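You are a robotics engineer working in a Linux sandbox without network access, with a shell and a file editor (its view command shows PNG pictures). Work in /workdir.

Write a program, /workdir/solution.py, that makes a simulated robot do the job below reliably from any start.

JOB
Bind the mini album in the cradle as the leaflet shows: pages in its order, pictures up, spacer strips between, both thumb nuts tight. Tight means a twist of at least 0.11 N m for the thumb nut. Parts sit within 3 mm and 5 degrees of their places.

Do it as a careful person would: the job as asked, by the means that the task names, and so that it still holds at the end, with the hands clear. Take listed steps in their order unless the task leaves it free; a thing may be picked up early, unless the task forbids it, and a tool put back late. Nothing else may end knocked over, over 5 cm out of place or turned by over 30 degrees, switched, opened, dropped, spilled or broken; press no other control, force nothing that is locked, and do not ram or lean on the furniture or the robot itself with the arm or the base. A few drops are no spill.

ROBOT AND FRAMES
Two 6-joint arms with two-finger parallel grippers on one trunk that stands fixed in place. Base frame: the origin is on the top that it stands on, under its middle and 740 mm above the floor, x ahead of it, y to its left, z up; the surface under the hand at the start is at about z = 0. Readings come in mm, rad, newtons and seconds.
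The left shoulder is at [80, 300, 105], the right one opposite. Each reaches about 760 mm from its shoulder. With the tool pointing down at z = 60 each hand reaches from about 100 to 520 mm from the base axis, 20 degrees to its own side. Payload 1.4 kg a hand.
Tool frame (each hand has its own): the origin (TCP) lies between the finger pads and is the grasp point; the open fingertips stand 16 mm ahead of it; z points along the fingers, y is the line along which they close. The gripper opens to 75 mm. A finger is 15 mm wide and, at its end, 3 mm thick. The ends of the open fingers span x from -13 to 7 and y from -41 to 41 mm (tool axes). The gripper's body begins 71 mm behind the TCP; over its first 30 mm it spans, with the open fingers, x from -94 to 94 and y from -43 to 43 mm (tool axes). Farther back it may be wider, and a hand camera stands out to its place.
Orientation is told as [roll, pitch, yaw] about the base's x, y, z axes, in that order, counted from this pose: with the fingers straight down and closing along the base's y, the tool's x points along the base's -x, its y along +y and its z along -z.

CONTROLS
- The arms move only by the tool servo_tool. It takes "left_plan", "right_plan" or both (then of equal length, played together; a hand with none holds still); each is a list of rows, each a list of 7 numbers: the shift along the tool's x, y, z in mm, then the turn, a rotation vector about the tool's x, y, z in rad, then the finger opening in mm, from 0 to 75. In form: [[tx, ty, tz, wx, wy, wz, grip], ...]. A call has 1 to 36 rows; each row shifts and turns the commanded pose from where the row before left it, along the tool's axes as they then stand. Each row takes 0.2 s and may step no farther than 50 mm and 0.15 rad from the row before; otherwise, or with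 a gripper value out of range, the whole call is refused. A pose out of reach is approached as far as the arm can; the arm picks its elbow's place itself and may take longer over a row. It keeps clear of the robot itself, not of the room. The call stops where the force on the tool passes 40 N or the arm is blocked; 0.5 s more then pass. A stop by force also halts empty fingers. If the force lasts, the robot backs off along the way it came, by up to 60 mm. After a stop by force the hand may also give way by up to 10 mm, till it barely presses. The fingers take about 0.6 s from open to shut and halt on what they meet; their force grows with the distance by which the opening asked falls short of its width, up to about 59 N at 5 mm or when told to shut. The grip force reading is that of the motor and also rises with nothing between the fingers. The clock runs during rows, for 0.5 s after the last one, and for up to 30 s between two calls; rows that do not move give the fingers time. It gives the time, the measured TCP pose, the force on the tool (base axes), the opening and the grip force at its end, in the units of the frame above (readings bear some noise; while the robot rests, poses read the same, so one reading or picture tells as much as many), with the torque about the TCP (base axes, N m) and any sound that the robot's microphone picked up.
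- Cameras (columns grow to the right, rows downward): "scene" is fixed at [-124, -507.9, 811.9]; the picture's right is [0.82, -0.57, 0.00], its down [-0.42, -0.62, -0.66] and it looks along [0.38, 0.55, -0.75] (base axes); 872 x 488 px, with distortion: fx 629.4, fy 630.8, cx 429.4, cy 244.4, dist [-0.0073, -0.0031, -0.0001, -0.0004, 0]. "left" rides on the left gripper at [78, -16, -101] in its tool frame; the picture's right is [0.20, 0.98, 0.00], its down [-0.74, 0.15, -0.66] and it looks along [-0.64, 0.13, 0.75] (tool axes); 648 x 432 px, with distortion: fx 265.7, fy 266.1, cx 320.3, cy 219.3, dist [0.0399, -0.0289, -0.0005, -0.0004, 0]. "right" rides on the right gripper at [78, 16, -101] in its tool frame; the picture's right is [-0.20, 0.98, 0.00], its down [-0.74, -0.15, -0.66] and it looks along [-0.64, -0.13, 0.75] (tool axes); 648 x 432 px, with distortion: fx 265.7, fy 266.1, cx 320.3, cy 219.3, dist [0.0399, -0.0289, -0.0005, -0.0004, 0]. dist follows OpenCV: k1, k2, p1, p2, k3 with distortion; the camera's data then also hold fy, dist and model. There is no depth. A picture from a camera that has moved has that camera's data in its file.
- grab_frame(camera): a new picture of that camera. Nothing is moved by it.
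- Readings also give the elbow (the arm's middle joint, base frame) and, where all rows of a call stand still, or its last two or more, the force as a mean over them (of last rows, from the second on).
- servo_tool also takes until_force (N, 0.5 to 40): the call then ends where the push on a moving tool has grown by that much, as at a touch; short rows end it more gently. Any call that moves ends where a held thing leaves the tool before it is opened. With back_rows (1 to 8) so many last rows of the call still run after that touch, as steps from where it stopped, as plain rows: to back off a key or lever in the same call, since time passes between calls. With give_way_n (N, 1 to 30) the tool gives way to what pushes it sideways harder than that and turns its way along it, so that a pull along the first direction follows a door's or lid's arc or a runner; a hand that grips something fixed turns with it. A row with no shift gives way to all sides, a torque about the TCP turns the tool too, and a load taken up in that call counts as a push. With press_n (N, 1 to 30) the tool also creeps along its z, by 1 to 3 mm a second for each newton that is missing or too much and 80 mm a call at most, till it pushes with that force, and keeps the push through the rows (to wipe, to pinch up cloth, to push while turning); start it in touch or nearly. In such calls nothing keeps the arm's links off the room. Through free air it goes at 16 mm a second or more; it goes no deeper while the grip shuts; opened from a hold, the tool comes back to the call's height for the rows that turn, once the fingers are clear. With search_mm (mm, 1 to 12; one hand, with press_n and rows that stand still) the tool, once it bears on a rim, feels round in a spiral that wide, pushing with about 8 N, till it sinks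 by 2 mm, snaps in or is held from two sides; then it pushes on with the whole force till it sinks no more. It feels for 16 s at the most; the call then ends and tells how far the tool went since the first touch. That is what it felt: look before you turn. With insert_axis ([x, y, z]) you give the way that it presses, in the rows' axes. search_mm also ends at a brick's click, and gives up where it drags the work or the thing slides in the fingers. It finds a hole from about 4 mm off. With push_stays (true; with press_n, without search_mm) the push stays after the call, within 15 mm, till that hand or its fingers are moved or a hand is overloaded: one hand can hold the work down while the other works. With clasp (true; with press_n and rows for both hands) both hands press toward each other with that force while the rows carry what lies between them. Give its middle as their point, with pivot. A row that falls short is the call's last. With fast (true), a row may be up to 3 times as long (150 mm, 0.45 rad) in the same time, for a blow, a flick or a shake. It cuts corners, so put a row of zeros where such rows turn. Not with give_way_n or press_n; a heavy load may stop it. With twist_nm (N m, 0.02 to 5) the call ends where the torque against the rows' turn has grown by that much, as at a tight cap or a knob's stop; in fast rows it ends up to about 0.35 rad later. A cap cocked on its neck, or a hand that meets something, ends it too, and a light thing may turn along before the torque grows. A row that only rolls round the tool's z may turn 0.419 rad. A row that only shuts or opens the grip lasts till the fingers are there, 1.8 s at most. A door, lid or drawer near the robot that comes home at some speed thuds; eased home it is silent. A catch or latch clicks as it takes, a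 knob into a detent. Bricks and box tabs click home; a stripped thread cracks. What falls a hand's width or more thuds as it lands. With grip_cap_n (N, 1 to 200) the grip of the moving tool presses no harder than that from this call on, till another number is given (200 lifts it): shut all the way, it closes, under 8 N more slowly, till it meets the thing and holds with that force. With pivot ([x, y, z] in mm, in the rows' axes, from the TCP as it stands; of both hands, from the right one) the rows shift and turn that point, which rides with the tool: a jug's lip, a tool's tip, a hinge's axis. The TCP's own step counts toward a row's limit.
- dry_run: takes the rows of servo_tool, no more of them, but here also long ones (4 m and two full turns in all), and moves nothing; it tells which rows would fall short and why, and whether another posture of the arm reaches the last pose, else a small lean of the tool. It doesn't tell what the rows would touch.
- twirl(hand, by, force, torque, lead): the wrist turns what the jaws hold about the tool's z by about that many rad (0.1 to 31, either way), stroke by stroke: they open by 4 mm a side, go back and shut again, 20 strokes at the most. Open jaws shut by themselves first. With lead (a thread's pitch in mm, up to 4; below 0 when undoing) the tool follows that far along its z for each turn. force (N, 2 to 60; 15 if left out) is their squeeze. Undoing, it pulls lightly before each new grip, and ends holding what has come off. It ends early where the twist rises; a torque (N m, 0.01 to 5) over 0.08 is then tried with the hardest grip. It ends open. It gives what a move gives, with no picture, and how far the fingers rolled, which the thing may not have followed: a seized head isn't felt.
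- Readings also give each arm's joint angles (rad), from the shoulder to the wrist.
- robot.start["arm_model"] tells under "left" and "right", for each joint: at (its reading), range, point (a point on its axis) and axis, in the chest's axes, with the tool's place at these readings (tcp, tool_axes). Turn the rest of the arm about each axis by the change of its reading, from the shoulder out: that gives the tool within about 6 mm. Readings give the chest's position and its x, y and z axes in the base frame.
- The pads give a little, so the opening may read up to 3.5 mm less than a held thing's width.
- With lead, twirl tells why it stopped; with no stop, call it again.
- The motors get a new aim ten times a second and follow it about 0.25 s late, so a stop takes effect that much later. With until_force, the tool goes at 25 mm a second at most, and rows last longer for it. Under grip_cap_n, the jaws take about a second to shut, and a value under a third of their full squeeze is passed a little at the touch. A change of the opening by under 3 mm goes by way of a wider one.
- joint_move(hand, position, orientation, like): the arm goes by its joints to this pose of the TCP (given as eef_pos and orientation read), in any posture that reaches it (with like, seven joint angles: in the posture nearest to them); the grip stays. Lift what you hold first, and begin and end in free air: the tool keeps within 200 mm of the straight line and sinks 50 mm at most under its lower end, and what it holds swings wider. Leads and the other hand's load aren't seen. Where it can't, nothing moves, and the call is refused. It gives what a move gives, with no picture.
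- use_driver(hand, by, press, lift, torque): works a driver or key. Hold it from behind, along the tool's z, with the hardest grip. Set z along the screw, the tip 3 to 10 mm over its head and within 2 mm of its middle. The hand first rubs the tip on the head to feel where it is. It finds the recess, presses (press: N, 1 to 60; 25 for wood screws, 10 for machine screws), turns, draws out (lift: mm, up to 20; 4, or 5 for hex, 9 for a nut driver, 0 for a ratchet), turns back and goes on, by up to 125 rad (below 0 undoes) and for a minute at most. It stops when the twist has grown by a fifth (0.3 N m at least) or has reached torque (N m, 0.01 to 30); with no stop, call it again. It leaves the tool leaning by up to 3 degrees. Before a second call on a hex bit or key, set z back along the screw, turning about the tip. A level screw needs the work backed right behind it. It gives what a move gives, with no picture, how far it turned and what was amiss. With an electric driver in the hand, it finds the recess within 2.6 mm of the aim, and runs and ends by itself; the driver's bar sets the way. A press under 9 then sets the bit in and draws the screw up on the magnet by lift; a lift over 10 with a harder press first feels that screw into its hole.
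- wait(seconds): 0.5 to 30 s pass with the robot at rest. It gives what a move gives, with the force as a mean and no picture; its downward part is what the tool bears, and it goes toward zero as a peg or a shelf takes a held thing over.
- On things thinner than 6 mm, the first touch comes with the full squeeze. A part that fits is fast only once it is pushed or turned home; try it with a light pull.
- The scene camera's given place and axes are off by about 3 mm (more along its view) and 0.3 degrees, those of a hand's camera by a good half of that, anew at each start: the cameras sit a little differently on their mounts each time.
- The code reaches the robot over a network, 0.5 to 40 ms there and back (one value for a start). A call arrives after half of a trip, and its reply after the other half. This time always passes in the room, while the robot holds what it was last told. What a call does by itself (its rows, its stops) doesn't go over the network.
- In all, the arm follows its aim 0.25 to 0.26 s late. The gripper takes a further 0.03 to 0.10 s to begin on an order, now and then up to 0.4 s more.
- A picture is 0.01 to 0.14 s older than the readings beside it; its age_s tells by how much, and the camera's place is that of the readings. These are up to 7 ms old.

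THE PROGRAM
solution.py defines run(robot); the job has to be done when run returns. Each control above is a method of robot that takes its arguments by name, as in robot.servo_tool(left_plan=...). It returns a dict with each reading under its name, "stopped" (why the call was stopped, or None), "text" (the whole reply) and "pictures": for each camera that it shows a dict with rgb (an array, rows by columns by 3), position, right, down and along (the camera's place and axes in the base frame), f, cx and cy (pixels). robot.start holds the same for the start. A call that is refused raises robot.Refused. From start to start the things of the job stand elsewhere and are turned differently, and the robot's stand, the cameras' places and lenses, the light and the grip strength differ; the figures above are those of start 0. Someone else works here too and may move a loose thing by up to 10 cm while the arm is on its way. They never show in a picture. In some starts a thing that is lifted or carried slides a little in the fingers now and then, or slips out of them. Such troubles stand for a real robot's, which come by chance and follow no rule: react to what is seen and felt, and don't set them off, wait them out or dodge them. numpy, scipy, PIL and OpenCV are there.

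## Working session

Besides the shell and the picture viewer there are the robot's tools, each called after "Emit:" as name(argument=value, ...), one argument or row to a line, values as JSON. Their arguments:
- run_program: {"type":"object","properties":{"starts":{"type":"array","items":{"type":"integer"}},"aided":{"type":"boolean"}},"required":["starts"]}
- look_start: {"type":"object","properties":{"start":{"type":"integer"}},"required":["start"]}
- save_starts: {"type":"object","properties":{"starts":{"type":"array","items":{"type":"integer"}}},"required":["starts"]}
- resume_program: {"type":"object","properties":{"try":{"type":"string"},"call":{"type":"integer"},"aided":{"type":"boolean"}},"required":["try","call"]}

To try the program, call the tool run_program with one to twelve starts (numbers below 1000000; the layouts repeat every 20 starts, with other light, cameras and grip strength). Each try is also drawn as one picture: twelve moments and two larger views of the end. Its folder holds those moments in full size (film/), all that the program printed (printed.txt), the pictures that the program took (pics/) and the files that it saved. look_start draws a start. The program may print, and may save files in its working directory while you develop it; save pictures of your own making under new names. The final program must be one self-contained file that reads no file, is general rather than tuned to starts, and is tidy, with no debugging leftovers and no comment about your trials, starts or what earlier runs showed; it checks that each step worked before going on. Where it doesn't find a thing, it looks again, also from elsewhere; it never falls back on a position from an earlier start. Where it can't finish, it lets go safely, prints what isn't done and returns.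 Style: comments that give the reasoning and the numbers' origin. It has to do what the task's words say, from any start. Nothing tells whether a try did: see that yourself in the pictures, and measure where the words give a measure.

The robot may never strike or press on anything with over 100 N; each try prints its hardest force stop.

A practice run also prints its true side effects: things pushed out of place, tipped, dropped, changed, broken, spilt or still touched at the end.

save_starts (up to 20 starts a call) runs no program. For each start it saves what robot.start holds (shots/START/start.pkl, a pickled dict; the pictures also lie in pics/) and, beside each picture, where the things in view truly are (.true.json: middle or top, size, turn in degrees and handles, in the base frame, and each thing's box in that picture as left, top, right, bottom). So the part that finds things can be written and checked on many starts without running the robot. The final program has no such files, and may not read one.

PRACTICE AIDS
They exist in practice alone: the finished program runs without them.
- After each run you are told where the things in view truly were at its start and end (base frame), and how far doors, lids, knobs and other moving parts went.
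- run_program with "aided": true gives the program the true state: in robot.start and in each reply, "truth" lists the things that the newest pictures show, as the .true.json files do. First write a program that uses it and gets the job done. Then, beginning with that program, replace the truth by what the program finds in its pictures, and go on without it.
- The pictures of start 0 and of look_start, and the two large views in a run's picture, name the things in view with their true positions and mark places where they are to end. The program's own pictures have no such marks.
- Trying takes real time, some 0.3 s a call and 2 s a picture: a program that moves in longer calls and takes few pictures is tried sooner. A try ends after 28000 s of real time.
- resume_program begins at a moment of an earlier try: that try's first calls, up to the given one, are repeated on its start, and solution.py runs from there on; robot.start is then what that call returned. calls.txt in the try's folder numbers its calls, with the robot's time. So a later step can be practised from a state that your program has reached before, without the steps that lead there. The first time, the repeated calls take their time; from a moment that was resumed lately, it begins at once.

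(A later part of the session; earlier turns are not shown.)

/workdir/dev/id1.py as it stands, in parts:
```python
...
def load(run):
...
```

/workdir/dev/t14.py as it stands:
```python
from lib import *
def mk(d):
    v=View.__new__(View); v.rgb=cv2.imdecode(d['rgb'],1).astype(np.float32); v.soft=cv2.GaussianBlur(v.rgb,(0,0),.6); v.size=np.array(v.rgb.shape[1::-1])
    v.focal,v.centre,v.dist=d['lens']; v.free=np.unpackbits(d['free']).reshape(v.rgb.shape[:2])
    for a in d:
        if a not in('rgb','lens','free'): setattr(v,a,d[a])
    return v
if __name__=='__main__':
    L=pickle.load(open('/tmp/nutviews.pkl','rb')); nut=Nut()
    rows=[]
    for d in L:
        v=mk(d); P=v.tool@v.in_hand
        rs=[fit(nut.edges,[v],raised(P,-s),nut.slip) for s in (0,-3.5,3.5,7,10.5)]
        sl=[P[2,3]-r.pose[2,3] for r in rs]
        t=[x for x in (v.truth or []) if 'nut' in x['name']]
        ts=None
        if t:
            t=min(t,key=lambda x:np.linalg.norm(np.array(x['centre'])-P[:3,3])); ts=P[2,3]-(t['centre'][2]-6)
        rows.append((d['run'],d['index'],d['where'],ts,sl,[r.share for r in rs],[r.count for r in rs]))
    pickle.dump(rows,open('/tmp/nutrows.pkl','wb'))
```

Emit:
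run_program(
  starts=[60,72,79,59,81,92,93,95,99,65,66,67],
  aided=true,
)

```text
start 60: the program ran to its end; ended at 788 s after 623 calls; force stops 0; side effects: none; picture: runs/048_start60/film.png
truly, at the start (base frame, mm): binding cradle middle [230.0, 20.0, 23.0], turned -90.0 degrees; post cover middle [225.0, -295.0, 42.0], turned -90.0 degrees; spacer strip middle [182.0, -145.0, 22.0], turned -89.0 degrees; album page middle [335.0, 181.0, 23.0], turned -87.0 degrees; spacer strip middle [236.0, -145.0, 22.0], turned -92.0 degrees; album page middle [225.0, 331.0, 23.0], turned -89.0 degrees; spacer strip middle [290.0, -145.0, 22.0], turned -90.0 degrees; album page middle [335.0, 331.0, 23.0], turned -91.0 degrees; spacer strip middle [344.0, -145.0, 22.0], turned -88.0 degrees; album page middle [225.0, 181.0, 23.0], turned -93.0 degrees; spacer strip middle [398.0, -145.0, 22.0], turned -91.0 degrees; patterned cover middle [335.0, -295.0, 22.0], turned -92.0 degrees; thumb nut middle [360.0, 55.0, 14.0], turned 90.0 degrees; thumb nut middle [351.0, -30.0, 14.0], turned -4.0 degrees; drying rest middle [280.0, 335.0, 14.0], turned -90.0 degrees; drying rest middle [280.0, -295.0, 14.0], turned -90.0 degrees
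truly, at the end (base frame, mm): binding cradle middle [230.0, 20.0, 23.0], turned -90.0 degrees; post cover middle [230.0, 21.0, 54.0], turned -90.0 degrees; album page middle [231.0, 17.0, 42.0], turned -90.0 degrees; album page middle [231.0, 16.0, 48.0], turned -90.0 degrees; album page middle [231.0, 17.0, 55.0], turned -90.0 degrees; album page middle [230.0, 17.0, 61.0], turned -90.0 degrees; patterned cover middle [231.0, 21.0, 66.0], turned -90.0 degrees; thumb nut middle [249.0, 56.0, 73.0], turned 58.0 degrees; thumb nut middle [249.0, -14.0, 73.0], turned 1.0 degrees; drying rest middle [280.0, 335.0, 14.0], turned -90.0 degrees; drying rest middle [280.0, -295.0, 14.0], turned -90.0 degrees; drying rest middle [280.0, 185.0, 14.0], turned -90.0 degrees; drying rest middle [290.0, -145.0, 14.0], turned -90.0 degrees; napkin middle [208.0, -732.0, 23.0], its own corners [[228.0, -704.0, 2.0], [259.0, -773.0, 20.0], [283.0, -785.0, 47.0], [115.0, -799.0, 0.0]], 27% lying open; project board middle [290.0, 20.0, 4.0], turned -90.0 degrees; pen pot middle [595.0, -535.0, 49.0], turned 90.0 degrees
The album is bound and both nuts are tight.

start 72: the program ran to its end; ended at 781 s after 628 calls; force stops 0; side effects: none; picture: runs/048_start72/film.png
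truly, at the start (base frame, mm): binding cradle middle [240.0, 9.0, 23.0], turned 165.0 degrees; post cover middle [225.0, -295.0, 42.0], turned -90.0 degrees; spacer strip middle [182.0, -145.0, 22.0], turned -89.0 degrees; album page middle [335.0, 181.0, 23.0], turned -87.0 degrees; spacer strip middle [236.0, -145.0, 22.0], turned -92.0 degrees; album page middle [225.0, 331.0, 23.0], turned -89.0 degrees; spacer strip middle [290.0, -145.0, 22.0], turned -90.0 degrees; album page middle [335.0, 331.0, 23.0], turned -91.0 degrees; spacer strip middle [344.0, -145.0, 22.0], turned -88.0 degrees; album page middle [225.0, 181.0, 23.0], turned -93.0 degrees; spacer strip middle [398.0, -145.0, 22.0], turned -91.0 degrees; patterned cover middle [335.0, -295.0, 22.0], turned -92.0 degrees; thumb nut middle [360.0, 55.0, 14.0], turned 90.0 degrees; thumb nut middle [360.0, -15.0, 14.0], turned 90.0 degrees; drying rest middle [280.0, 335.0, 14.0], turned -90.0 degrees; drying rest middle [280.0, -295.0, 14.0], turned -90.0 degrees
truly, at the end (base frame, mm): binding cradle middle [240.0, 9.0, 23.0], turned 165.0 degrees; post cover middle [240.0, 9.0, 54.0], turned -15.0 degrees; album page middle [244.0, 7.0, 42.0], turned -15.0 degrees; album page middle [244.0, 7.0, 48.0], turned -15.0 degrees; album page middle [245.0, 7.0, 55.0], turned -15.0 degrees; album page middle [245.0, 7.0, 61.0], turned -16.0 degrees; patterned cover middle [240.0, 8.0, 66.0], turned -15.0 degrees; thumb nut middle [279.0, 18.0, 74.0], turned 66.0 degrees; thumb nut middle [212.0, 36.0, 73.0], turned -25.0 degrees; drying rest middle [280.0, 335.0, 14.0], turned -90.0 degrees; drying rest middle [280.0, -295.0, 14.0], turned -90.0 degrees; drying rest middle [280.0, 185.0, 14.0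], turned -90.0 degrees; drying rest middle [290.0, -145.0, 14.0], turned -90.0 degrees; napkin middle [208.0, -732.0, 23.0], its own corners [[228.0, -704.0, 2.0], [259.0, -773.0, 20.0], [283.0, -785.0, 47.0], [115.0, -799.0, 0.0]], 27% lying open; project board middle [290.0, 20.0, 4.0], turned -90.0 degrees; pen pot middle [595.0, -535.0, 49.0], turned 90.0 degrees
The album is bound and both nuts are tight.

start 79: the program ran to its end; ended at 848 s after 692 calls; force stops 0; side effects: none; picture: runs/048_start79/film.png
truly, at the start (base frame, mm): binding cradle middle [228.0, 38.0, 23.0], turned -4.0 degrees; post cover middle [225.0, -295.0, 42.0], turned -90.0 degrees; spacer strip middle [182.0, -145.0, 22.0], turned -89.0 degrees; album page middle [335.0, 181.0, 23.0], turned -87.0 degrees; spacer strip middle [236.0, -145.0, 22.0], turned -92.0 degrees; album page middle [225.0, 331.0, 23.0], turned -89.0 degrees; spacer strip middle [290.0, -145.0, 22.0], turned -90.0 degrees; album page middle [335.0, 331.0, 23.0], turned -91.0 degrees; spacer strip middle [344.0, -145.0, 22.0], turned -88.0 degrees; album page middle [225.0, 181.0, 23.0], turned -93.0 degrees; spacer strip middle [398.0, -145.0, 22.0], turned -91.0 degrees; patterned cover middle [335.0, -295.0, 22.0], turned -92.0 degrees; thumb nut middle [345.0, 71.0, 14.0], turned 131.0 degrees; thumb nut middle [360.0, -15.0, 14.0], turned 90.0 degrees; drying rest middle [280.0, -295.0, 14.0], turned -90.0 degrees; drying rest middle [280.0, 335.0, 14.0], turned -90.0 degrees
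truly, at the end (base frame, mm): binding cradle middle [228.0, 38.0, 23.0], turned -4.0 degrees; post cover middle [229.0, 38.0, 54.0], turned -4.0 degrees; spacer strip middle [229.0, 57.0, 43.0], turned 176.0 degrees; album page middle [234.0, 38.0, 42.0], turned -3.0 degrees; album page middle [233.0, 38.0, 48.0], turned -4.0 degrees; album page middle [233.0, 38.0, 55.0], turned -4.0 degrees; album page middle [234.0, 37.0, 61.0], turned -4.0 degrees; patterned cover middle [229.0, 38.0, 66.0], turned -4.0 degrees; thumb nut middle [265.0, 54.0, 74.0], turned 125.0 degrees; thumb nut middle [195.0, 59.0, 74.0], turned 81.0 degrees; drying rest middle [280.0, 335.0, 14.0], turned -90.0 degrees; drying rest middle [280.0, -295.0, 14.0], turned -90.0 degrees; drying rest middle [280.0, 185.0, 14.0], turned -90.0 degrees; drying rest middle [290.0, -145.0, 14.0], turned -90.0 degrees; napkin middle [208.0, -732.0, 23.0], its own corners [[228.0, -704.0, 2.0], [259.0, -773.0, 20.0], [283.0, -785.0, 47.0], [115.0, -799.0, 0.0]], 27% lying open; project board middle [290.0, 20.0, 4.0], turned -90.0 degrees
Trouble: the left arm did not get through.
Trouble: the thumb nut is no longer where it was.
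The album is bound and both nuts are tight.

start 59: the program ran to its end; ended at 767 s after 614 calls; force stops 0; side effects: none; picture: runs/048_start59/film.png
truly, at the start (base frame, mm): binding cradle middle [228.0, 38.0, 23.0], turned -4.0 degrees; post cover middle [225.0, -295.0, 42.0], turned -90.0 degrees; spacer strip middle [182.0, -145.0, 22.0], turned -89.0 degrees; album page middle [335.0, 181.0, 23.0], turned -87.0 degrees; spacer strip middle [236.0, -145.0, 22.0], turned -92.0 degrees; album page middle [225.0, 331.0, 23.0], turned -89.0 degrees; spacer strip middle [290.0, -145.0, 22.0], turned -90.0 degrees; album page middle [335.0, 331.0, 23.0], turned -91.0 degrees; spacer strip middle [344.0, -145.0, 22.0], turned -88.0 degrees; album page middle [225.0, 181.0, 23.0], turned -93.0 degrees; spacer strip middle [398.0, -145.0, 22.0], turned -91.0 degrees; patterned cover middle [335.0, -295.0, 22.0], turned -92.0 degrees; thumb nut middle [345.0, 71.0, 14.0], turned 131.0 degrees; thumb nut middle [360.0, -15.0, 14.0], turned 90.0 degrees; drying rest middle [280.0, -295.0, 14.0], turned -90.0 degrees; drying rest middle [280.0, 335.0, 14.0], turned -90.0 degrees
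truly, at the end (base frame, mm): binding cradle middle [228.0, 38.0, 23.0], turned -4.0 degrees; post cover middle [229.0, 38.0, 54.0], turned -4.0 degrees; spacer strip middle [230.0, 58.0, 43.0], turned 176.0 degrees; album page middle [233.0, 38.0, 42.0], turned -5.0 degrees; album page middle [233.0, 38.0, 48.0], turned -4.0 degrees; album page middle [233.0, 37.0, 61.0], turned -5.0 degrees; patterned cover middle [228.0, 38.0, 66.0], turned -5.0 degrees; thumb nut middle [195.0, 60.0, 74.0], turned 113.0 degrees; thumb nut middle [265.0, 54.0, 74.0], turned 68.0 degrees; drying rest middle [280.0, 335.0, 14.0], turned -90.0 degrees; drying rest middle [280.0, -295.0, 14.0], turned -90.0 degrees; drying rest middle [280.0, 185.0, 14.0], turned -90.0 degrees; drying rest middle [290.0, -145.0, 14.0], turned -90.0 degrees; napkin middle [208.0, -732.0, 23.0], its own corners [[228.0, -704.0, 2.0], [259.0, -773.0, 20.0], [283.0, -785.0, 47.0], [115.0, -799.0, 0.0]], 27% lying open; project board middle [290.0, 20.0, 4.0], turned -90.0 degrees; pen pot middle [595.0, -535.0, 49.0], turned 90.0 degrees
The album is bound and both nuts are tight.

start 81: the program ran to its end; ended at 751 s after 583 calls; force stops 0; side effects: none; picture: runs/048_start81/film.png
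truly, at the start (base frame, mm): binding cradle middle [248.0, 68.0, 23.0], turned 171.0 degrees; post cover middle [225.0, -245.0, 42.0], turned -90.0 degrees; spacer strip middle [182.0, -95.0, 22.0], turned -89.0 degrees; album page middle [335.0, 231.0, 23.0], turned -87.0 degrees; spacer strip middle [236.0, -95.0, 22.0], turned -92.0 degrees; album page middle [225.0, 381.0, 23.0], turned -89.0 degrees; spacer strip middle [290.0, -95.0, 22.0], turned -90.0 degrees; album page middle [335.0, 381.0, 23.0], turned -91.0 degrees; spacer strip middle [344.0, -95.0, 22.0], turned -88.0 degrees; album page middle [225.0, 231.0, 23.0], turned -93.0 degrees; spacer strip middle [398.0, -95.0, 22.0], turned -91.0 degrees; patterned cover middle [335.0, -245.0, 22.0], turned -92.0 degrees; thumb nut middle [360.0, 105.0, 14.0], turned 90.0 degrees; thumb nut middle [360.0, 35.0, 14.0], turned 90.0 degrees; drying rest middle [280.0, -245.0, 14.0], turned -90.0 degrees; drying rest middle [280.0, 235.0, 14.0], turned -90.0 degrees
truly, at the end (base frame, mm): binding cradle middle [248.0, 68.0, 23.0], turned 171.0 degrees; post cover middle [248.0, 68.0, 54.0], turned -9.0 degrees; album page middle [254.0, 67.0, 42.0], turned -9.0 degrees; album page middle [253.0, 67.0, 48.0], turned -9.0 degrees; album page middle [253.0, 67.0, 55.0], turned -10.0 degrees; album page middle [253.0, 66.0, 61.0], turned -9.0 degrees; patterned cover middle [248.0, 67.0, 66.0], turned -10.0 degrees; thumb nut middle [217.0, 92.0, 74.0], turned 69.0 degrees; thumb nut middle [286.0, 81.0, 74.0], turned 78.0 degrees; drying rest middle [280.0, 385.0, 14.0], turned -90.0 degrees; drying rest middle [280.0, -245.0, 14.0], turned -90.0 degrees; drying rest middle [280.0, 235.0, 14.0],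 turned -90.0 degrees; drying rest middle [290.0, -95.0, 14.0], turned -90.0 degrees; napkin middle [208.0, -682.0, 23.0], its own corners [[228.0, -654.0, 2.0], [259.0, -723.0, 20.0], [283.0, -735.0, 47.0], [115.0, -749.0, 0.0]], 27% lying open; project board middle [290.0, 70.0, 4.0], turned -90.0 degrees; pen pot middle [595.0, -485.0, 49.0], turned 90.0 degrees
The album is bound and both nuts are tight.

start 92: the program ran to its end; ended at 919 s after 693 calls; force stops 0; side effects: none; picture: runs/048_start92/film.png
truly, at the start (base frame, mm): binding cradle middle [240.0, 9.0, 23.0], turned 165.0 degrees; post cover middle [225.0, -295.0, 42.0], turned -90.0 degrees; spacer strip middle [182.0, -145.0, 22.0], turned -89.0 degrees; album page middle [335.0, 181.0, 23.0], turned -87.0 degrees; spacer strip middle [236.0, -145.0, 22.0], turned -92.0 degrees; album page middle [225.0, 331.0, 23.0], turned -89.0 degrees; spacer strip middle [290.0, -145.0, 22.0], turned -90.0 degrees; album page middle [335.0, 331.0, 23.0], turned -91.0 degrees; spacer strip middle [344.0, -145.0, 22.0], turned -88.0 degrees; album page middle [225.0, 181.0, 23.0], turned -93.0 degrees; spacer strip middle [398.0, -145.0, 22.0], turned -91.0 degrees; patterned cover middle [335.0, -295.0, 22.0], turned -92.0 degrees; thumb nut middle [360.0, 55.0, 14.0], turned 90.0 degrees; thumb nut middle [360.0, -15.0, 14.0], turned 90.0 degrees; drying rest middle [280.0, 335.0, 14.0], turned -90.0 degrees; drying rest middle [280.0, -295.0, 14.0], turned -90.0 degrees
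truly, at the end (base frame, mm): binding cradle middle [240.0, 9.0, 23.0], turned 165.0 degrees; post cover middle [241.0, 9.0, 54.0], turned -16.0 degrees; album page middle [245.0, 7.0, 42.0], turned -15.0 degrees; album page middle [246.0, 7.0, 48.0], turned -15.0 degrees; album page middle [245.0, 7.0, 55.0], turned -15.0 degrees; album page middle [245.0, 7.0, 61.0], turned -16.0 degrees; patterned cover middle [241.0, 8.0, 66.0], turned -16.0 degrees; thumb nut middle [279.0, 18.0, 74.0], turned 71.0 degrees; thumb nut middle [212.0, 36.0, 74.0], turned 72.0 degrees; drying rest middle [280.0, 335.0, 14.0], turned -90.0 degrees; drying rest middle [280.0, -295.0, 14.0], turned -90.0 degrees; drying rest middle [280.0, 185.0, 14.0], turned -90.0 degrees; drying rest middle [290.0, -145.0, 14.0], turned -90.0 degrees; napkin middle [208.0, -732.0, 23.0], its own corners [[228.0, -704.0, 2.0], [259.0, -773.0, 20.0], [283.0, -785.0, 47.0], [115.0, -799.0, 0.0]], 27% lying open; project board middle [290.0, 20.0, 4.0], turned -90.0 degrees; pen pot middle [595.0, -535.0, 49.0], turned 90.0 degrees
Trouble: the post cover has caught above its seat.
Trouble: the spacer strip is not in the fingers as it was.
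Trouble: the spacer strip is not in sight.
The album is bound and both nuts are tight.

start 93: the program ran to its end; ended at 727 s after 594 calls; force stops 0; side effects: none; picture: runs/048_start93/film.png
truly, at the start (base frame, mm): binding cradle middle [266.0, 68.0, 23.0], turned -67.0 degrees; post cover middle [275.0, -245.0, 42.0], turned -90.0 degrees; spacer strip middle [232.0, -95.0, 22.0], turned -89.0 degrees; album page middle [385.0, 231.0, 23.0], turned -87.0 degrees; spacer strip middle [286.0, -95.0, 22.0], turned -92.0 degrees; album page middle [275.0, 381.0, 23.0], turned -89.0 degrees; spacer strip middle [340.0, -95.0, 22.0], turned -90.0 degrees; album page middle [385.0, 381.0, 23.0], turned -91.0 degrees; spacer strip middle [394.0, -95.0, 22.0], turned -88.0 degrees; album page middle [275.0, 231.0, 23.0], turned -93.0 degrees; spacer strip middle [448.0, -95.0, 22.0], turned -91.0 degrees; patterned cover middle [385.0, -245.0, 22.0], turned -92.0 degrees; thumb nut middle [410.0, 105.0, 14.0], turned 90.0 degrees; thumb nut middle [421.0, 45.0, 14.0], turned -172.0 degrees; drying rest middle [330.0, 235.0, 14.0], turned -90.0 degrees; drying rest middle [330.0, -245.0, 14.0], turned -90.0 degrees
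truly, at the end (base frame, mm): binding cradle middle [266.0, 68.0, 23.0], turned -67.0 degrees; post cover middle [266.0, 68.0, 54.0], turned -67.0 degrees; album page middle [269.0, 63.0, 42.0], turned -67.0 degrees; album page middle [269.0, 63.0, 48.0], turned -67.0 degrees; album page middle [268.0, 63.0, 55.0], turned -67.0 degrees; album page middle [268.0, 64.0, 61.0], turned -67.0 degrees; patterned cover middle [266.0, 67.0, 66.0], turned -67.0 degrees; thumb nut middle [297.0, 43.0, 74.0], turned 80.0 degrees; thumb nut middle [270.0, 107.0, 74.0], turned -174.0 degrees; drying rest middle [330.0, 385.0, 14.0], turned -90.0 degrees; drying rest middle [330.0, -245.0, 14.0], turned -90.0 degrees; drying rest middle [330.0, 235.0, 14.0], turned -90.0 degrees; drying rest middle [340.0, -95.0, 14.0], turned -90.0 degrees; napkin middle [258.0, -682.0, 23.0], its own corners [[278.0, -654.0, 2.0], [309.0, -723.0, 20.0], [333.0, -735.0, 47.0], [165.0, -749.0, 0.0]], 27% lying open; project board middle [340.0, 70.0, 4.0], turned -90.0 degrees; napkin middle [43.0, -669.0, 21.0], its own corners [[53.0, -625.0, 0.0], [96.0, -715.0, 7.0], [-23.0, -782.0, 0.0], [-70.0, -616.0, 0.0]], 35% lying open
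The album is bound and both nuts are tight.

start 95: the program ran to its end; ended at 773 s after 610 calls; force stops 0; side effects: none; picture: runs/048_start95/film.png
truly, at the start (base frame, mm): binding cradle middle [234.0, 51.0, 23.0], turned 12.0 degrees; post cover middle [225.0, -245.0, 42.0], turned -90.0 degrees; spacer strip middle [182.0, -95.0, 22.0], turned -89.0 degrees; album page middle [335.0, 231.0, 23.0], turned -87.0 degrees; spacer strip middle [236.0, -95.0, 22.0], turned -92.0 degrees; album page middle [225.0, 381.0, 23.0], turned -89.0 degrees; spacer strip middle [290.0, -95.0, 22.0], turned -90.0 degrees; album page middle [335.0, 381.0, 23.0], turned -91.0 degrees; spacer strip middle [344.0, -95.0, 22.0], turned -88.0 degrees; album page middle [225.0, 231.0, 23.0], turned -93.0 degrees; spacer strip middle [398.0, -95.0, 22.0], turned -91.0 degrees; patterned cover middle [335.0, -245.0, 22.0], turned -92.0 degrees; thumb nut middle [360.0, 105.0, 14.0], turned 90.0 degrees; thumb nut middle [360.0, 35.0, 14.0], turned 90.0 degrees; drying rest middle [280.0, -245.0, 14.0], turned -90.0 degrees; drying rest middle [280.0, 235.0, 14.0], turned -90.0 degrees
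truly, at the end (base frame, mm): binding cradle middle [234.0, 51.0, 23.0], turned 12.0 degrees; post cover middle [235.0, 51.0, 54.0], turned -168.0 degrees; spacer strip middle [239.0, 32.0, 56.0], turned -168.0 degrees; album page middle [230.0, 49.0, 42.0], turned -168.0 degrees; spacer strip middle [239.0, 32.0, 37.0], turned -168.0 degrees; album page middle [231.0, 50.0, 48.0], turned -168.0 degrees; spacer strip middle [238.0, 32.0, 50.0], turned -168.0 degrees; album page middle [230.0, 49.0, 55.0], turned -168.0 degrees; spacer strip middle [239.0, 32.0, 43.0], turned -168.0 degrees; album page middle [230.0, 49.0, 61.0], turned -168.0 degrees; spacer strip middle [238.0, 32.0, 63.0], turned -168.0 degrees; patterned cover middle [235.0, 50.0, 66.0], turned -168.0 degrees; thumb nut middle [273.0, 39.0, 74.0], turned 2.0 degrees; thumb nut middle [204.0, 25.0, 73.0], turned 68.0 degrees; drying rest middle [280.0, 385.0, 14.0], turned -90.0 degrees; drying rest middle [280.0, -245.0, 14.0], turned -90.0 degrees
The album is bound and both nuts are tight.

start 99: the program ran to its end; ended at 809 s after 657 calls; force stops 0; side effects: none; picture: runs/048_start99/film.png
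truly, at the start (base frame, mm): binding cradle middle [228.0, 38.0, 23.0], turned -4.0 degrees; post cover middle [225.0, -295.0, 42.0], turned -90.0 degrees; spacer strip middle [182.0, -145.0, 22.0], turned -89.0 degrees; album page middle [335.0, 181.0, 23.0], turned -87.0 degrees; spacer strip middle [236.0, -145.0, 22.0], turned -92.0 degrees; album page middle [225.0, 331.0, 23.0], turned -89.0 degrees; spacer strip middle [290.0, -145.0, 22.0], turned -90.0 degrees; album page middle [335.0, 331.0, 23.0], turned -91.0 degrees; spacer strip middle [344.0, -145.0, 22.0], turned -88.0 degrees; album page middle [225.0, 181.0, 23.0], turned -93.0 degrees; spacer strip middle [398.0, -145.0, 22.0], turned -91.0 degrees; patterned cover middle [335.0, -295.0, 22.0], turned -92.0 degrees; thumb nut middle [345.0, 71.0, 14.0], turned 131.0 degrees; thumb nut middle [360.0, -15.0, 14.0], turned 90.0 degrees; drying rest middle [280.0, -295.0, 14.0], turned -90.0 degrees; drying rest middle [280.0, 335.0, 14.0], turned -90.0 degrees
truly, at the end (base frame, mm): binding cradle middle [228.0, 38.0, 23.0], turned -4.0 degrees; post cover middle [228.0, 38.0, 54.0], turned -4.0 degrees; album page middle [234.0, 38.0, 42.0], turned -4.0 degrees; spacer strip middle [229.0, 57.0, 43.0], turned 176.0 degrees; album page middle [234.0, 38.0, 48.0], turned -4.0 degrees; spacer strip middle [229.0, 57.0, 37.0], turned 176.0 degrees; album page middle [233.0, 38.0, 55.0], turned -4.0 degrees; album page middle [233.0, 38.0, 61.0], turned -4.0 degrees; patterned cover middle [229.0, 38.0, 66.0], turned -5.0 degrees; thumb nut middle [195.0, 60.0, 74.0], turned 115.0 degrees; thumb nut middle [265.0, 54.0, 74.0], turned 63.0 degrees; drying rest middle [280.0, 335.0, 14.0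], turned -90.0 degrees; drying rest middle [280.0, -295.0, 14.0], turned -90.0 degrees; drying rest middle [280.0, 185.0, 14.0], turned -90.0 degrees; drying rest middle [290.0, -145.0, 14.0], turned -90.0 degrees; napkin middle [208.0, -732.0, 23.0], its own corners [[228.0, -704.0, 2.0], [259.0, -773.0, 20.0], [283.0, -785.0, 47.0], [115.0, -799.0, 0.0]], 27% lying open
Trouble: the post cover has caught above its seat.
The album is bound and both nuts are tight.

start 65: the program ran to its end; ended at 741 s after 596 calls; force stops 0; side effects: none; picture: runs/048_start65/film.png
truly, at the start (base frame, mm): binding cradle middle [280.0, 70.0, 23.0], turned -90.0 degrees; post cover middle [275.0, -245.0, 42.0], turned -90.0 degrees; spacer strip middle [232.0, -95.0, 22.0], turned -89.0 degrees; album page middle [385.0, 231.0, 23.0], turned -87.0 degrees; spacer strip middle [286.0, -95.0, 22.0], turned -92.0 degrees; album page middle [275.0, 381.0, 23.0], turned -89.0 degrees; spacer strip middle [340.0, -95.0, 22.0], turned -90.0 degrees; album page middle [385.0, 381.0, 23.0], turned -91.0 degrees; spacer strip middle [394.0, -95.0, 22.0], turned -88.0 degrees; album page middle [275.0, 231.0, 23.0], turned -93.0 degrees; spacer strip middle [448.0, -95.0, 22.0], turned -91.0 degrees; patterned cover middle [385.0, -245.0, 22.0], turned -92.0 degrees; thumb nut middle [410.0, 105.0, 14.0], turned 90.0 degrees; thumb nut middle [410.0, 35.0, 14.0], turned 90.0 degrees; drying rest middle [330.0, 235.0, 14.0], turned -90.0 degrees; drying rest middle [330.0, -245.0, 14.0], turned -90.0 degrees
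truly, at the end (base frame, mm): binding cradle middle [280.0, 70.0, 23.0], turned -90.0 degrees; post cover middle [280.0, 70.0, 54.0], turned -90.0 degrees; album page middle [281.0, 65.0, 42.0], turned -90.0 degrees; album page middle [281.0, 65.0, 48.0], turned -90.0 degrees; album page middle [281.0, 64.0, 55.0], turned -90.0 degrees; album page middle [281.0, 65.0, 61.0], turned -90.0 degrees; patterned cover middle [281.0, 69.0, 66.0], turned -90.0 degrees; thumb nut middle [299.0, 35.0, 74.0], turned 80.0 degrees; thumb nut middle [299.0, 105.0, 74.0], turned 25.0 degrees; drying rest middle [330.0, 385.0, 14.0], turned -90.0 degrees; drying rest middle [330.0, -245.0, 14.0], turned -90.0 degrees; drying rest middle [330.0, 235.0, 14.0], turned -90.0 degrees; drying rest middle [340.0, -95.0, 14.0], turned -90.0 degrees; napkin middle [258.0, -682.0, 23.0], its own corners [[278.0, -654.0, 2.0], [309.0, -723.0, 20.0], [333.0, -735.0, 47.0], [165.0, -749.0, 0.0]], 27% lying open; project board middle [340.0, 70.0, 4.0], turned -90.0 degrees; napkin middle [43.0, -669.0, 21.0], its own corners [[53.0, -625.0, 0.0], [96.0, -715.0, 7.0], [-23.0, -782.0, 0.0], [-70.0, -616.0, 0.0]], 35% lying open
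The album is bound and both nuts are tight.

start 66: the program ran to its end; ended at 829 s after 678 calls; force stops 0; side effects: none; picture: runs/048_start66/film.png
truly, at the start (base frame, mm): binding cradle middle [230.0, 20.0, 23.0], turned -90.0 degrees; post cover middle [225.0, -295.0, 42.0], turned -90.0 degrees; spacer strip middle [182.0, -145.0, 22.0], turned -89.0 degrees; album page middle [335.0, 181.0, 23.0], turned -87.0 degrees; spacer strip middle [236.0, -145.0, 22.0], turned -92.0 degrees; album page middle [225.0, 331.0, 23.0], turned -89.0 degrees; spacer strip middle [290.0, -145.0, 22.0], turned -90.0 degrees; album page middle [335.0, 331.0, 23.0], turned -91.0 degrees; spacer strip middle [344.0, -145.0, 22.0], turned -88.0 degrees; album page middle [225.0, 181.0, 23.0], turned -93.0 degrees; spacer strip middle [398.0, -145.0, 22.0], turned -91.0 degrees; patterned cover middle [335.0, -295.0, 22.0], turned -92.0 degrees; thumb nut middle [360.0, 55.0, 14.0], turned 90.0 degrees; thumb nut middle [365.0, 3.0, 14.0], turned -169.0 degrees; drying rest middle [280.0, -295.0, 14.0], turned -90.0 degrees; drying rest middle [280.0, 335.0, 14.0], turned -90.0 degrees
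truly, at the end (base frame, mm): binding cradle middle [230.0, 20.0, 23.0], turned -90.0 degrees; post cover middle [230.0, 20.0, 54.0], turned -90.0 degrees; album page middle [230.0, 15.0, 42.0], turned -90.0 degrees; album page middle [230.0, 15.0, 48.0], turned -90.0 degrees; album page middle [230.0, 15.0, 55.0], turned -90.0 degrees; album page middle [229.0, 15.0, 61.0], turned -90.0 degrees; patterned cover middle [230.0, 19.0, 66.0], turned -91.0 degrees; thumb nut middle [249.0, 55.0, 74.0], turned 1.0 degrees; thumb nut middle [248.0, -15.0, 74.0], turned 171.0 degrees; drying rest middle [280.0, 335.0, 14.0], turned -90.0 degrees; drying rest middle [280.0, -295.0, 14.0], turned -90.0 degrees; drying rest middle [280.0, 185.0, 14.0], turned -90.0 degrees; drying rest middle [290.0, -145.0, 14.0], turned -90.0 degrees; napkin middle [208.0, -732.0, 23.0], its own corners [[228.0, -704.0, 2.0], [259.0, -773.0, 20.0], [283.0, -785.0, 47.0], [115.0, -799.0, 0.0]], 27% lying open; project board middle [290.0, 20.0, 4.0], turned -90.0 degrees; pen pot middle [595.0, -535.0, 49.0], turned 90.0 degrees
Trouble: the thumb nut is no longer where it was.
The album is bound and both nuts are tight.

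start 67: the program ran to its end; ended at 791 s after 615 calls; force stops 0; side effects: none; picture: runs/048_start67/film.png
truly, at the start (base frame, mm): binding cradle middle [280.0, 20.0, 23.0], turned -90.0 degrees; post cover middle [275.0, -295.0, 42.0], turned -90.0 degrees; spacer strip middle [232.0, -145.0, 22.0], turned -89.0 degrees; album page middle [385.0, 181.0, 23.0], turned -87.0 degrees; spacer strip middle [286.0, -145.0, 22.0], turned -92.0 degrees; album page middle [275.0, 331.0, 23.0], turned -89.0 degrees; spacer strip middle [340.0, -145.0, 22.0], turned -90.0 degrees; album page middle [385.0, 331.0, 23.0], turned -91.0 degrees; spacer strip middle [394.0, -145.0, 22.0], turned -88.0 degrees; album page middle [275.0, 181.0, 23.0], turned -93.0 degrees; spacer strip middle [448.0, -145.0, 22.0], turned -91.0 degrees; patterned cover middle [385.0, -295.0, 22.0], turned -92.0 degrees; thumb nut middle [410.0, 55.0, 14.0], turned 90.0 degrees; thumb nut middle [423.0, -20.0, 14.0], turned 135.0 degrees; drying rest middle [330.0, -295.0, 14.0], turned -90.0 degrees; drying rest middle [330.0, 335.0, 14.0], turned -90.0 degrees
truly, at the end (base frame, mm): binding cradle middle [280.0, 20.0, 23.0], turned -90.0 degrees; post cover middle [280.0, 20.0, 54.0], turned -90.0 degrees; spacer strip middle [299.0, 21.0, 56.0], turned -91.0 degrees; album page middle [280.0, 16.0, 42.0], turned -91.0 degrees; spacer strip middle [300.0, 20.0, 43.0], turned -91.0 degrees; album page middle [280.0, 16.0, 48.0], turned -91.0 degrees; spacer strip middle [300.0, 19.0, 37.0], turned 90.0 degrees; album page middle [280.0, 16.0, 55.0], turned -91.0 degrees; spacer strip middle [300.0, 20.0, 50.0], turned -91.0 degrees; album page middle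 [280.0, 17.0, 61.0], turned -91.0 degrees; spacer strip middle [300.0, 21.0, 63.0], turned 89.0 degrees; patterned cover middle [281.0, 21.0, 66.0], turned -91.0 degrees; thumb nut middle [299.0, 55.0, 74.0], turned 68.0 degrees; thumb nut middle [299.0, -15.0, 74.0], turned 153.0 degrees; drying rest middle [330.0, 335.0, 14.0], turned -90.0 degrees; drying rest middle [330.0, -295.0, 14.0], turned -90.0 degrees
The album is bound and both nuts are tight.
```

```bash
cd /workdir; mkdir -p dev/keep; cp -r src dev/keep/src_048; for s in 92 99 79; do echo == $s; grep -B14 -A3 TROUBLE runs/048_start$s/notes.txt | grep -v "search\|found" | cut -c1-175; done
```

```text
== 92
#17 c37 66s guide 0.68 [8.36 9.54] False
#18 c39 67s held post cover True 0.89 278 [-0.03 0. -0.05 0.02 -0.06 -0.02] 59.10 [ 0.3 -0.3 1.8]
#18 c39 67s guide 0.78 [7.77 9.1 ] False
#19 c41 68s held post cover True 0.87 278 [-0.07 -0.02 0.11 0.02 -0. 0.01] 59.10 [0.7 2. 0.2]
#19 c41 68s guide 0.91 [6.77 7.96] False
#20 c43 70s held post cover True 0.86 278 [0.09 0. 0. 0.02 0.09 0. ] 59.10 [0.2 0. 0.5]
#20 c43 70s guide 0.83 [8.72 9.86] False
#21 c45 72s held post cover True 0.85 278 [-0.03 0. -0.05 -0.02 -0.05 -0. ] 59.10 [1.5 1.2 1.7]
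#21 c45 72s guide 0.60 [7.62 8.78] False
#22 c47 73s held post cover True 0.76 279 [ 0.27 0.1 -0.81 -0.15 0.92 -0.17] 59.10 [ 1.5 -0.2 3.8]
#22 c47 73s guide 1.35 [4.73 4.14] False
#22 c47 73s lower 1.35 [4.73 4.14] False
#23 c49 74s lower 1.45 [3.6 2.93] True
#24 c53 78s seated 0.86 346 [-1.39 0.51 3.01 0.89 2.38 -0.07] 1.54 [5.52 0.49]
#24 c53 78s TROUBLE the post cover has caught above its seat
#30 c69 99s cradle 0.56 835 [ 0.53 -0.09 -0.01 -0.03 0.05 -0.01]
#30 c69 99s left on album post cover 0.88 619 [ 0.19 -0.04 -0.58 0.24 0.25 -0.02]
--
#47 c110 154s held spacer strip True 0.98 54 [-0.72 -0.05 -0.97 -0.01 -0. -0.17] 19.40 [-0.9 -0.8 -2. ]
#48 c112 158s held spacer strip True 0.93 54 [-0.01 0.01 0.01 -0. 0.02 -0.04] 19.40 [ 0.8 -0.5 1.8]
#48 c112 158s album True 0.86 207 0.85 100 [ 0.13 -0.6 -0. -0.02 -0.12 0.01] [-0.17 -0.25]
#49 c114 160s held spacer strip True 0.98 54 [-0.04 0.01 0.02 -0.01 -0.05 -0. ] 19.40 [0.3 0.1 2. ]
#49 c114 160s guide 0.76 [53.57 53.29] False
#50 c116 162s held spacer strip True 0.98 54 [ 0.03 -0. 0.03 -0. -0.01 0.02] 19.40 [0.8 0. 1.3]
#50 c116 162s guide 0.58 [47.28 46.93] False
#51 c118 163s held spacer strip True 0.98 54 [ 0.01 -0. -0. -0. -0.02 0.01] 19.40 [-0.3 -0.3 1.5]
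#51 c118 163s guide 0.69 [46.8 46.45] False
#52 c120 164s held spacer strip True 0.98 54 [ 0.01 0. 0.01 -0. 0. 0.01] 19.40 [ 1.3 -0.2 1.2]
#52 c120 164s guide 0.72 [46.67 46.32] False
#53 c122 166s held spacer strip True 0.98 54 [-0.01 -0.01 -0.01 -0. 0. 0.02] 19.40 [0.8 0.6 1.5]
#53 c122 166s guide 0.67 [47.05 46.72] False
#54 c124 167s held spacer strip True 1.00 24 [-0.01 0.01 0. -0. -0.01 -0.01] 19.40 [0.8 2.1 2.2]
#54 c124 167s TROUBLE the spacer strip is not in the fingers as it was
#60 c138 187s cradle 0.70 530 [-0.08 0.21 -0.07 0.02 0.06 0.15]
--
#141 c336 434s guide 0.71 [48.01 47.76] False
#142 c338 435s held blue page True 0.96 191 [-0.02 0. 0.03 0.01 -0.02 0. ] 57.20 [ 1.1 -1.7 1.9]
#142 c338 435s guide 0.92 [47.13 46.96] False
#143 c340 437s held blue page True 0.96 191 [ 0.01 0. -0.01 0. -0. -0. ] 57.20 [ 2.7 -4.2 1.3]
#143 c340 437s guide 1.09 [45.69 45.2 ] False
#144 c342 438s held blue page True 0.96 191 [ 0. 0. -0. 0. 0.01 -0. ] 57.20 [ 1.1 -2. 1.1]
#144 c342 438s guide 0.54 [47.05 46.8 ] False
#145 c344 440s held blue page True 0.98 169 [ 0. -0. 0. 0.01 -0.01 0.01] 57.20 [ 0.9 -0.6 2. ]
#145 c344 440s guide 0.39 [39.39 39.19] False
#145 c344 440s lower 0.39 [39.39 39.19] False
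#146 c346 441s lower 0.40 [35.73 35.48] False
#147 c350 444s seated 0.97 246 [-0.25 -0.16 -0.38 1.57 -0.34 -0.34] 0.45 [0.2 0.1]
#147 c350 444s TRUE ([244.0, 8.0, 61.0], -15.0, 2, [57.0, 65.0]) [240.02 9.66 57.73]
#147 c350 444s STATE 350 spacer strip
#147 c350 444s TROUBLE the spacer strip is not in sight
#153 c367 468s cradle 0.78 422 [-0.23 -0.69 -0.33 0.15 -0.08 0.48]
== 99
#13 c28 54s grasp error [ 0.17 -0.64 -0.49] [-2. -0.8 -0.2]
#13 c29 55s shut 59.20 28.3
#14 c31 56s held post cover True 0.89 266 [-0.47 -0.01 0.08 -0.03 0.05 -0.11] 59.20 [-0.2 0.1 -3.2]
#15 c33 62s held post cover True 0.71 266 [ 0.04 -0.04 -0.02 -0.1 -0.09 0.1 ] 59.20 [-0.3 -0.3 1.8]
#15 c33 62s cradle 0.80 172 [-0.34 -0.01 0.01 0. -0.02 0.05]
#16 c35 64s held post cover True 0.79 266 [-0.2 0.03 0.1 0.06 0.07 -0.07] 59.20 [1.7 1.8 0.8]
#16 c35 64s guide 0.28 [13.93 14.08] False
#17 c37 65s held post cover True 0.79 266 [-0.01 -0. -0. 0.01 0. -0. ] 59.20 [ 2. -0.6 1.7]
#17 c37 65s guide 0.48 [9.16 9.26] False
#18 c39 66s held post cover True 0.79 266 [ 0.57 0.13 -0.63 -0.25 -0.23 -0.01] 59.20 [1.1 0.5 2.8]
#18 c39 66s guide 0.65 [2.4 2.88] False
#18 c39 66s lower 0.65 [2.4 2.88] False
#19 c41 68s lower 0.70 [0.21 0.78] False
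#20 c45 71s seated 0.86 346 [ 0.19 -0.37 0.31 0.07 -3.49 0.48] 0.88 [-3.15 3.76]
#20 c45 71s TROUBLE the post cover has caught above its seat
#26 c61 92s cradle 0.61 818 [ 0.23 -0.04 -0.08 0.01 -0.02 0. ]
#26 c61 92s left on album post cover 0.80 685 [-0.18 -0.27 -0.4 -0.44 3.28 -0.14]
== 79
#201 c485 574s nut True 1 0.88 66 [-34.91 18.33 34.83] [-35.37 18.9 78.88]
#201 c485 574s true ([194.0, 59.0, 74.0], 92.0, 0, [68.0, 80.0])
#201 c485 574s TRUE ([194.0, 59.0, 74.0], 92.0, 0, [68.0, 80.0]) [194.59 59.7 66.83]
#201 c485 574s STATE 485 thumb nut
#201 c486 574s PLAN thumb nut left 0.01 [-1. 0. 0.]
#202 c488 578s lying thumb nut True 0.95 66 [-0.1 0.42 -0.01 -0. 0. -0. ]
#203 c490 580s lying thumb nut True 0.82 66 [ 0.05 0.02 -0. 0. -0. 0. ]
#203 c490 580s grasp error [ 0.61 0.15 -4.76] [ 1.5 -2.6 0.8]
#204 c492 582s lying thumb nut True 0.75 61 [-0.32 -0.26 0. -0. -0. 0. ]
#204 c492 582s grasp error [-0.81 0.2 -1.1 ] [-0.9 0.6 1.6]
#204 c493 583s shut 18.40 28.5
#205 c494 583s lying thumb nut True 0.81 27 [-0.5 -0.6 0. 0. -0. 0. ]
#206 c496 584s held thumb nut True 0.85 27 [-0. 0.03 -0.08 0. 0. 0. ] 18.40 [ 0.7 -1.9 -3.2]
#206 c497 587s STOP servo_tool stopped in row 9 (left hand): the held thing left the tool; the commanded pose is now the measured one
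#206 c497 587s TROUBLE the left arm did not get through
#212 c515 610s cradle 0.86 344 [ 0.53 -0.62 -0.16 0. -0.04 0.3 ]
#212 c516 610s PLAN thumb nut left 0.01 [-1. 0. 0.]
#213 c518 616s lying thumb nut True 0.33 66 [ 0.33 -0.97 -0. 0. -0. 0. ]
#213 c518 616s TROUBLE the thumb nut is no longer where it was
#219 c535 640s cradle 0.87 346 [ 0.03 -0.05 -0.16 -0.02 -0.02 -0.08]
```

```bash
cd /workdir; sed -n '/^#206 c497/,/^#222/p' runs/048_start79/notes.txt | cut -c1-175; grep -B6 -A8 TROUBLE runs/048_start66/notes.txt | cut -c1-175; export PYTHONPATH=$PYTHONPATH:/workdir/dev; cd dev; cat > /tmp/a.py <<'E'
from t14 import *
L=sum((pickle.load(open(f,'rb')) for f in sorted(glob.glob('/workdir/runs/048_start79/views*.pkl'))),[])
for k in range(205,222): print(k,L[k]['where'],[(t['centre'],t['tilt']) for t in L[k]['truth'] if 'nut' in t['name']])
L=pickle.load(open('/workdir/runs/048_start99/views00.pkl','rb'))
for k in (19,20,21,26): print(k,[(t['centre'],t['tilt']) for t in L[k]['truth'] if 'post cover' in t['name']])
E
python /tmp/a.py
```

```text
#206 c497 587s STOP servo_tool stopped in row 9 (left hand): the held thing left the tool; the commanded pose is now the measured one
#206 c497 587s TROUBLE the left arm did not get through
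#212 c515 610s cradle 0.86 344 [ 0.53 -0.62 -0.16 0. -0.04 0.3 ]
#212 c515 610s search thumb nut 0.93 0.95 [ 0.12 -0.16 -0.46 -0. 0. -0. ]
#212 c515 610s found [('thumb nut', [347.0, 71.0, 8.0])]
#212 c516 610s PLAN thumb nut left 0.01 [-1. 0. 0.]
#213 c518 616s lying thumb nut True 0.33 66 [ 0.33 -0.97 -0. 0. -0. 0. ]
#213 c518 616s TROUBLE the thumb nut is no longer where it was
#219 c535 640s cradle 0.87 346 [ 0.03 -0.05 -0.16 -0.02 -0.02 -0.08]
#219 c535 640s search thumb nut 0.95 0.95 [ 0.04 0.04 -0.29 -0. -0. -0. ]
#219 c535 640s found [('thumb nut', [334.0, 6.0, 8.0])]
#219 c536 640s PLAN thumb nut left 0.01 [-1. 0. 0.]
#220 c538 642s lying thumb nut True 0.86 66 [-0.11 0.33 -0.01 0. 0. -0. ]
#221 c540 644s lying thumb nut True 0.88 66 [-0.14 0.12 -0. 0. 0. -0. ]
#221 c540 644s grasp error [ 0.91 2.18 -3.74] [ 3.8 -4.1 0.6]
#222 c542 646s lying thumb nut True 0.66 62 [ 0.05 -0.01 -0. 0. 0. 0. ]
#156 c365 398s seated 0.92 206 [-0.44 -0.63 -0.43 -0.14 -1.98 0.1 ] 0.78 [0.14 0.31]
#156 c365 398s TRUE ([231.0, 19.0, 65.0], -90.0, 2, [62.0, 68.0]) [230.23 20.26 63.8 ]
#156 c365 398s STATE 365 thumb nut
#156 c367 402s PLAN thumb nut left 0.01 [-1. 0. 0.]
#157 c369 406s lying thumb nut True 0.98 66 [-0.52 -2.88 0. -0. 0. 0. ]
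#158 c371 408s lying thumb nut True 0.42 66 [-7.21 1.35 -0. 0. 0. 0. ]
#158 c371 408s TROUBLE the thumb nut is no longer where it was
#164 c388 432s cradle 0.74 319 [-0.69 -0.79 -0.1 0.01 -0.03 -0. ]
#164 c388 432s search thumb nut 0.97 0.98 [ 0.14 0.1 -0.4 -0. 0. 0. ]
#164 c388 432s search thumb nut 0.97 0.98 [ 0.11 -0.07 -0.36 -0. 0. -0. ]
#164 c388 432s found [('thumb nut', [359.0, -46.0, 8.0]), ('thumb nut', [360.0, 56.0, 8.0])]
#164 c389 432s PLAN thumb nut left 0.01 [-1. 0. 0.]
#165 c391 438s lying thumb nut True 0.86 66 [-0.16 -0.08 0. -0. -0. -0. ]
#166 c393 440s lying thumb nut True 0.88 66 [ 0.17 -0.18 0. -0. -0. 0. ]
#166 c393 440s grasp error [ 1.77 -1.04 -4.06] [ 1.5 -1.5 1.6]
205 see_lying<take [([345.0, 71.0, 14.0], 0), ([194.0, 59.0, 74.0], 0)]
206 see_held<take [([346.0, 71.0, 29.0], 0), ([194.0, 59.0, 74.0], 0)]
207 survey<look_round [([347.0, 71.0, 14.0], 0), ([194.0, 59.0, 74.0], 0)]
208 survey<look_round [([347.0, 71.0, 14.0], 0), ([194.0, 59.0, 74.0], 0)]
209 survey<look_round [([347.0, 71.0, 14.0], 0), ([194.0, 59.0, 74.0], 0)]
210 survey<look_round [([347.0, 71.0, 14.0], 0), ([194.0, 59.0, 74.0], 0)]
211 survey<look_round [([347.0, 71.0, 14.0], 0), ([194.0, 59.0, 74.0], 0)]
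212 survey<look_round [([347.0, 71.0, 14.0], 0), ([194.0, 59.0, 74.0], 0)]
213 see_lying<reach_for [([334.0, 7.0, 14.0], 0), ([194.0, 59.0, 74.0], 0)]
214 survey<look_round [([334.0, 6.0, 14.0], 0), ([194.0, 59.0, 74.0], 0)]
215 survey<look_round [([334.0, 6.0, 14.0], 0), ([194.0, 59.0, 74.0], 0)]
216 survey<look_round [([334.0, 6.0, 14.0], 0), ([194.0, 59.0, 74.0], 0)]
217 survey<look_round [([334.0, 6.0, 14.0], 0), ([194.0, 59.0, 74.0], 0)]
218 survey<look_round [([334.0, 6.0, 14.0], 0), ([194.0, 59.0, 74.0], 0)]
219 survey<look_round [([334.0, 6.0, 14.0], 0), ([194.0, 59.0, 74.0], 0)]
220 see_lying<reach_for [([334.0, 6.0, 14.0], 0), ([194.0, 59.0, 74.0], 0)]
221 see_lying<reach_for [([334.0, 6.0, 14.0], 0), ([194.0, 59.0, 74.0], 0)]
19 [([227.0, 38.0, 54.0], 0)]
20 [([227.0, 38.0, 54.0], 0)]
21 [([227.0, 38.0, 54.0], 0)]
26 [([227.0, 38.0, 54.0], 0)]
```

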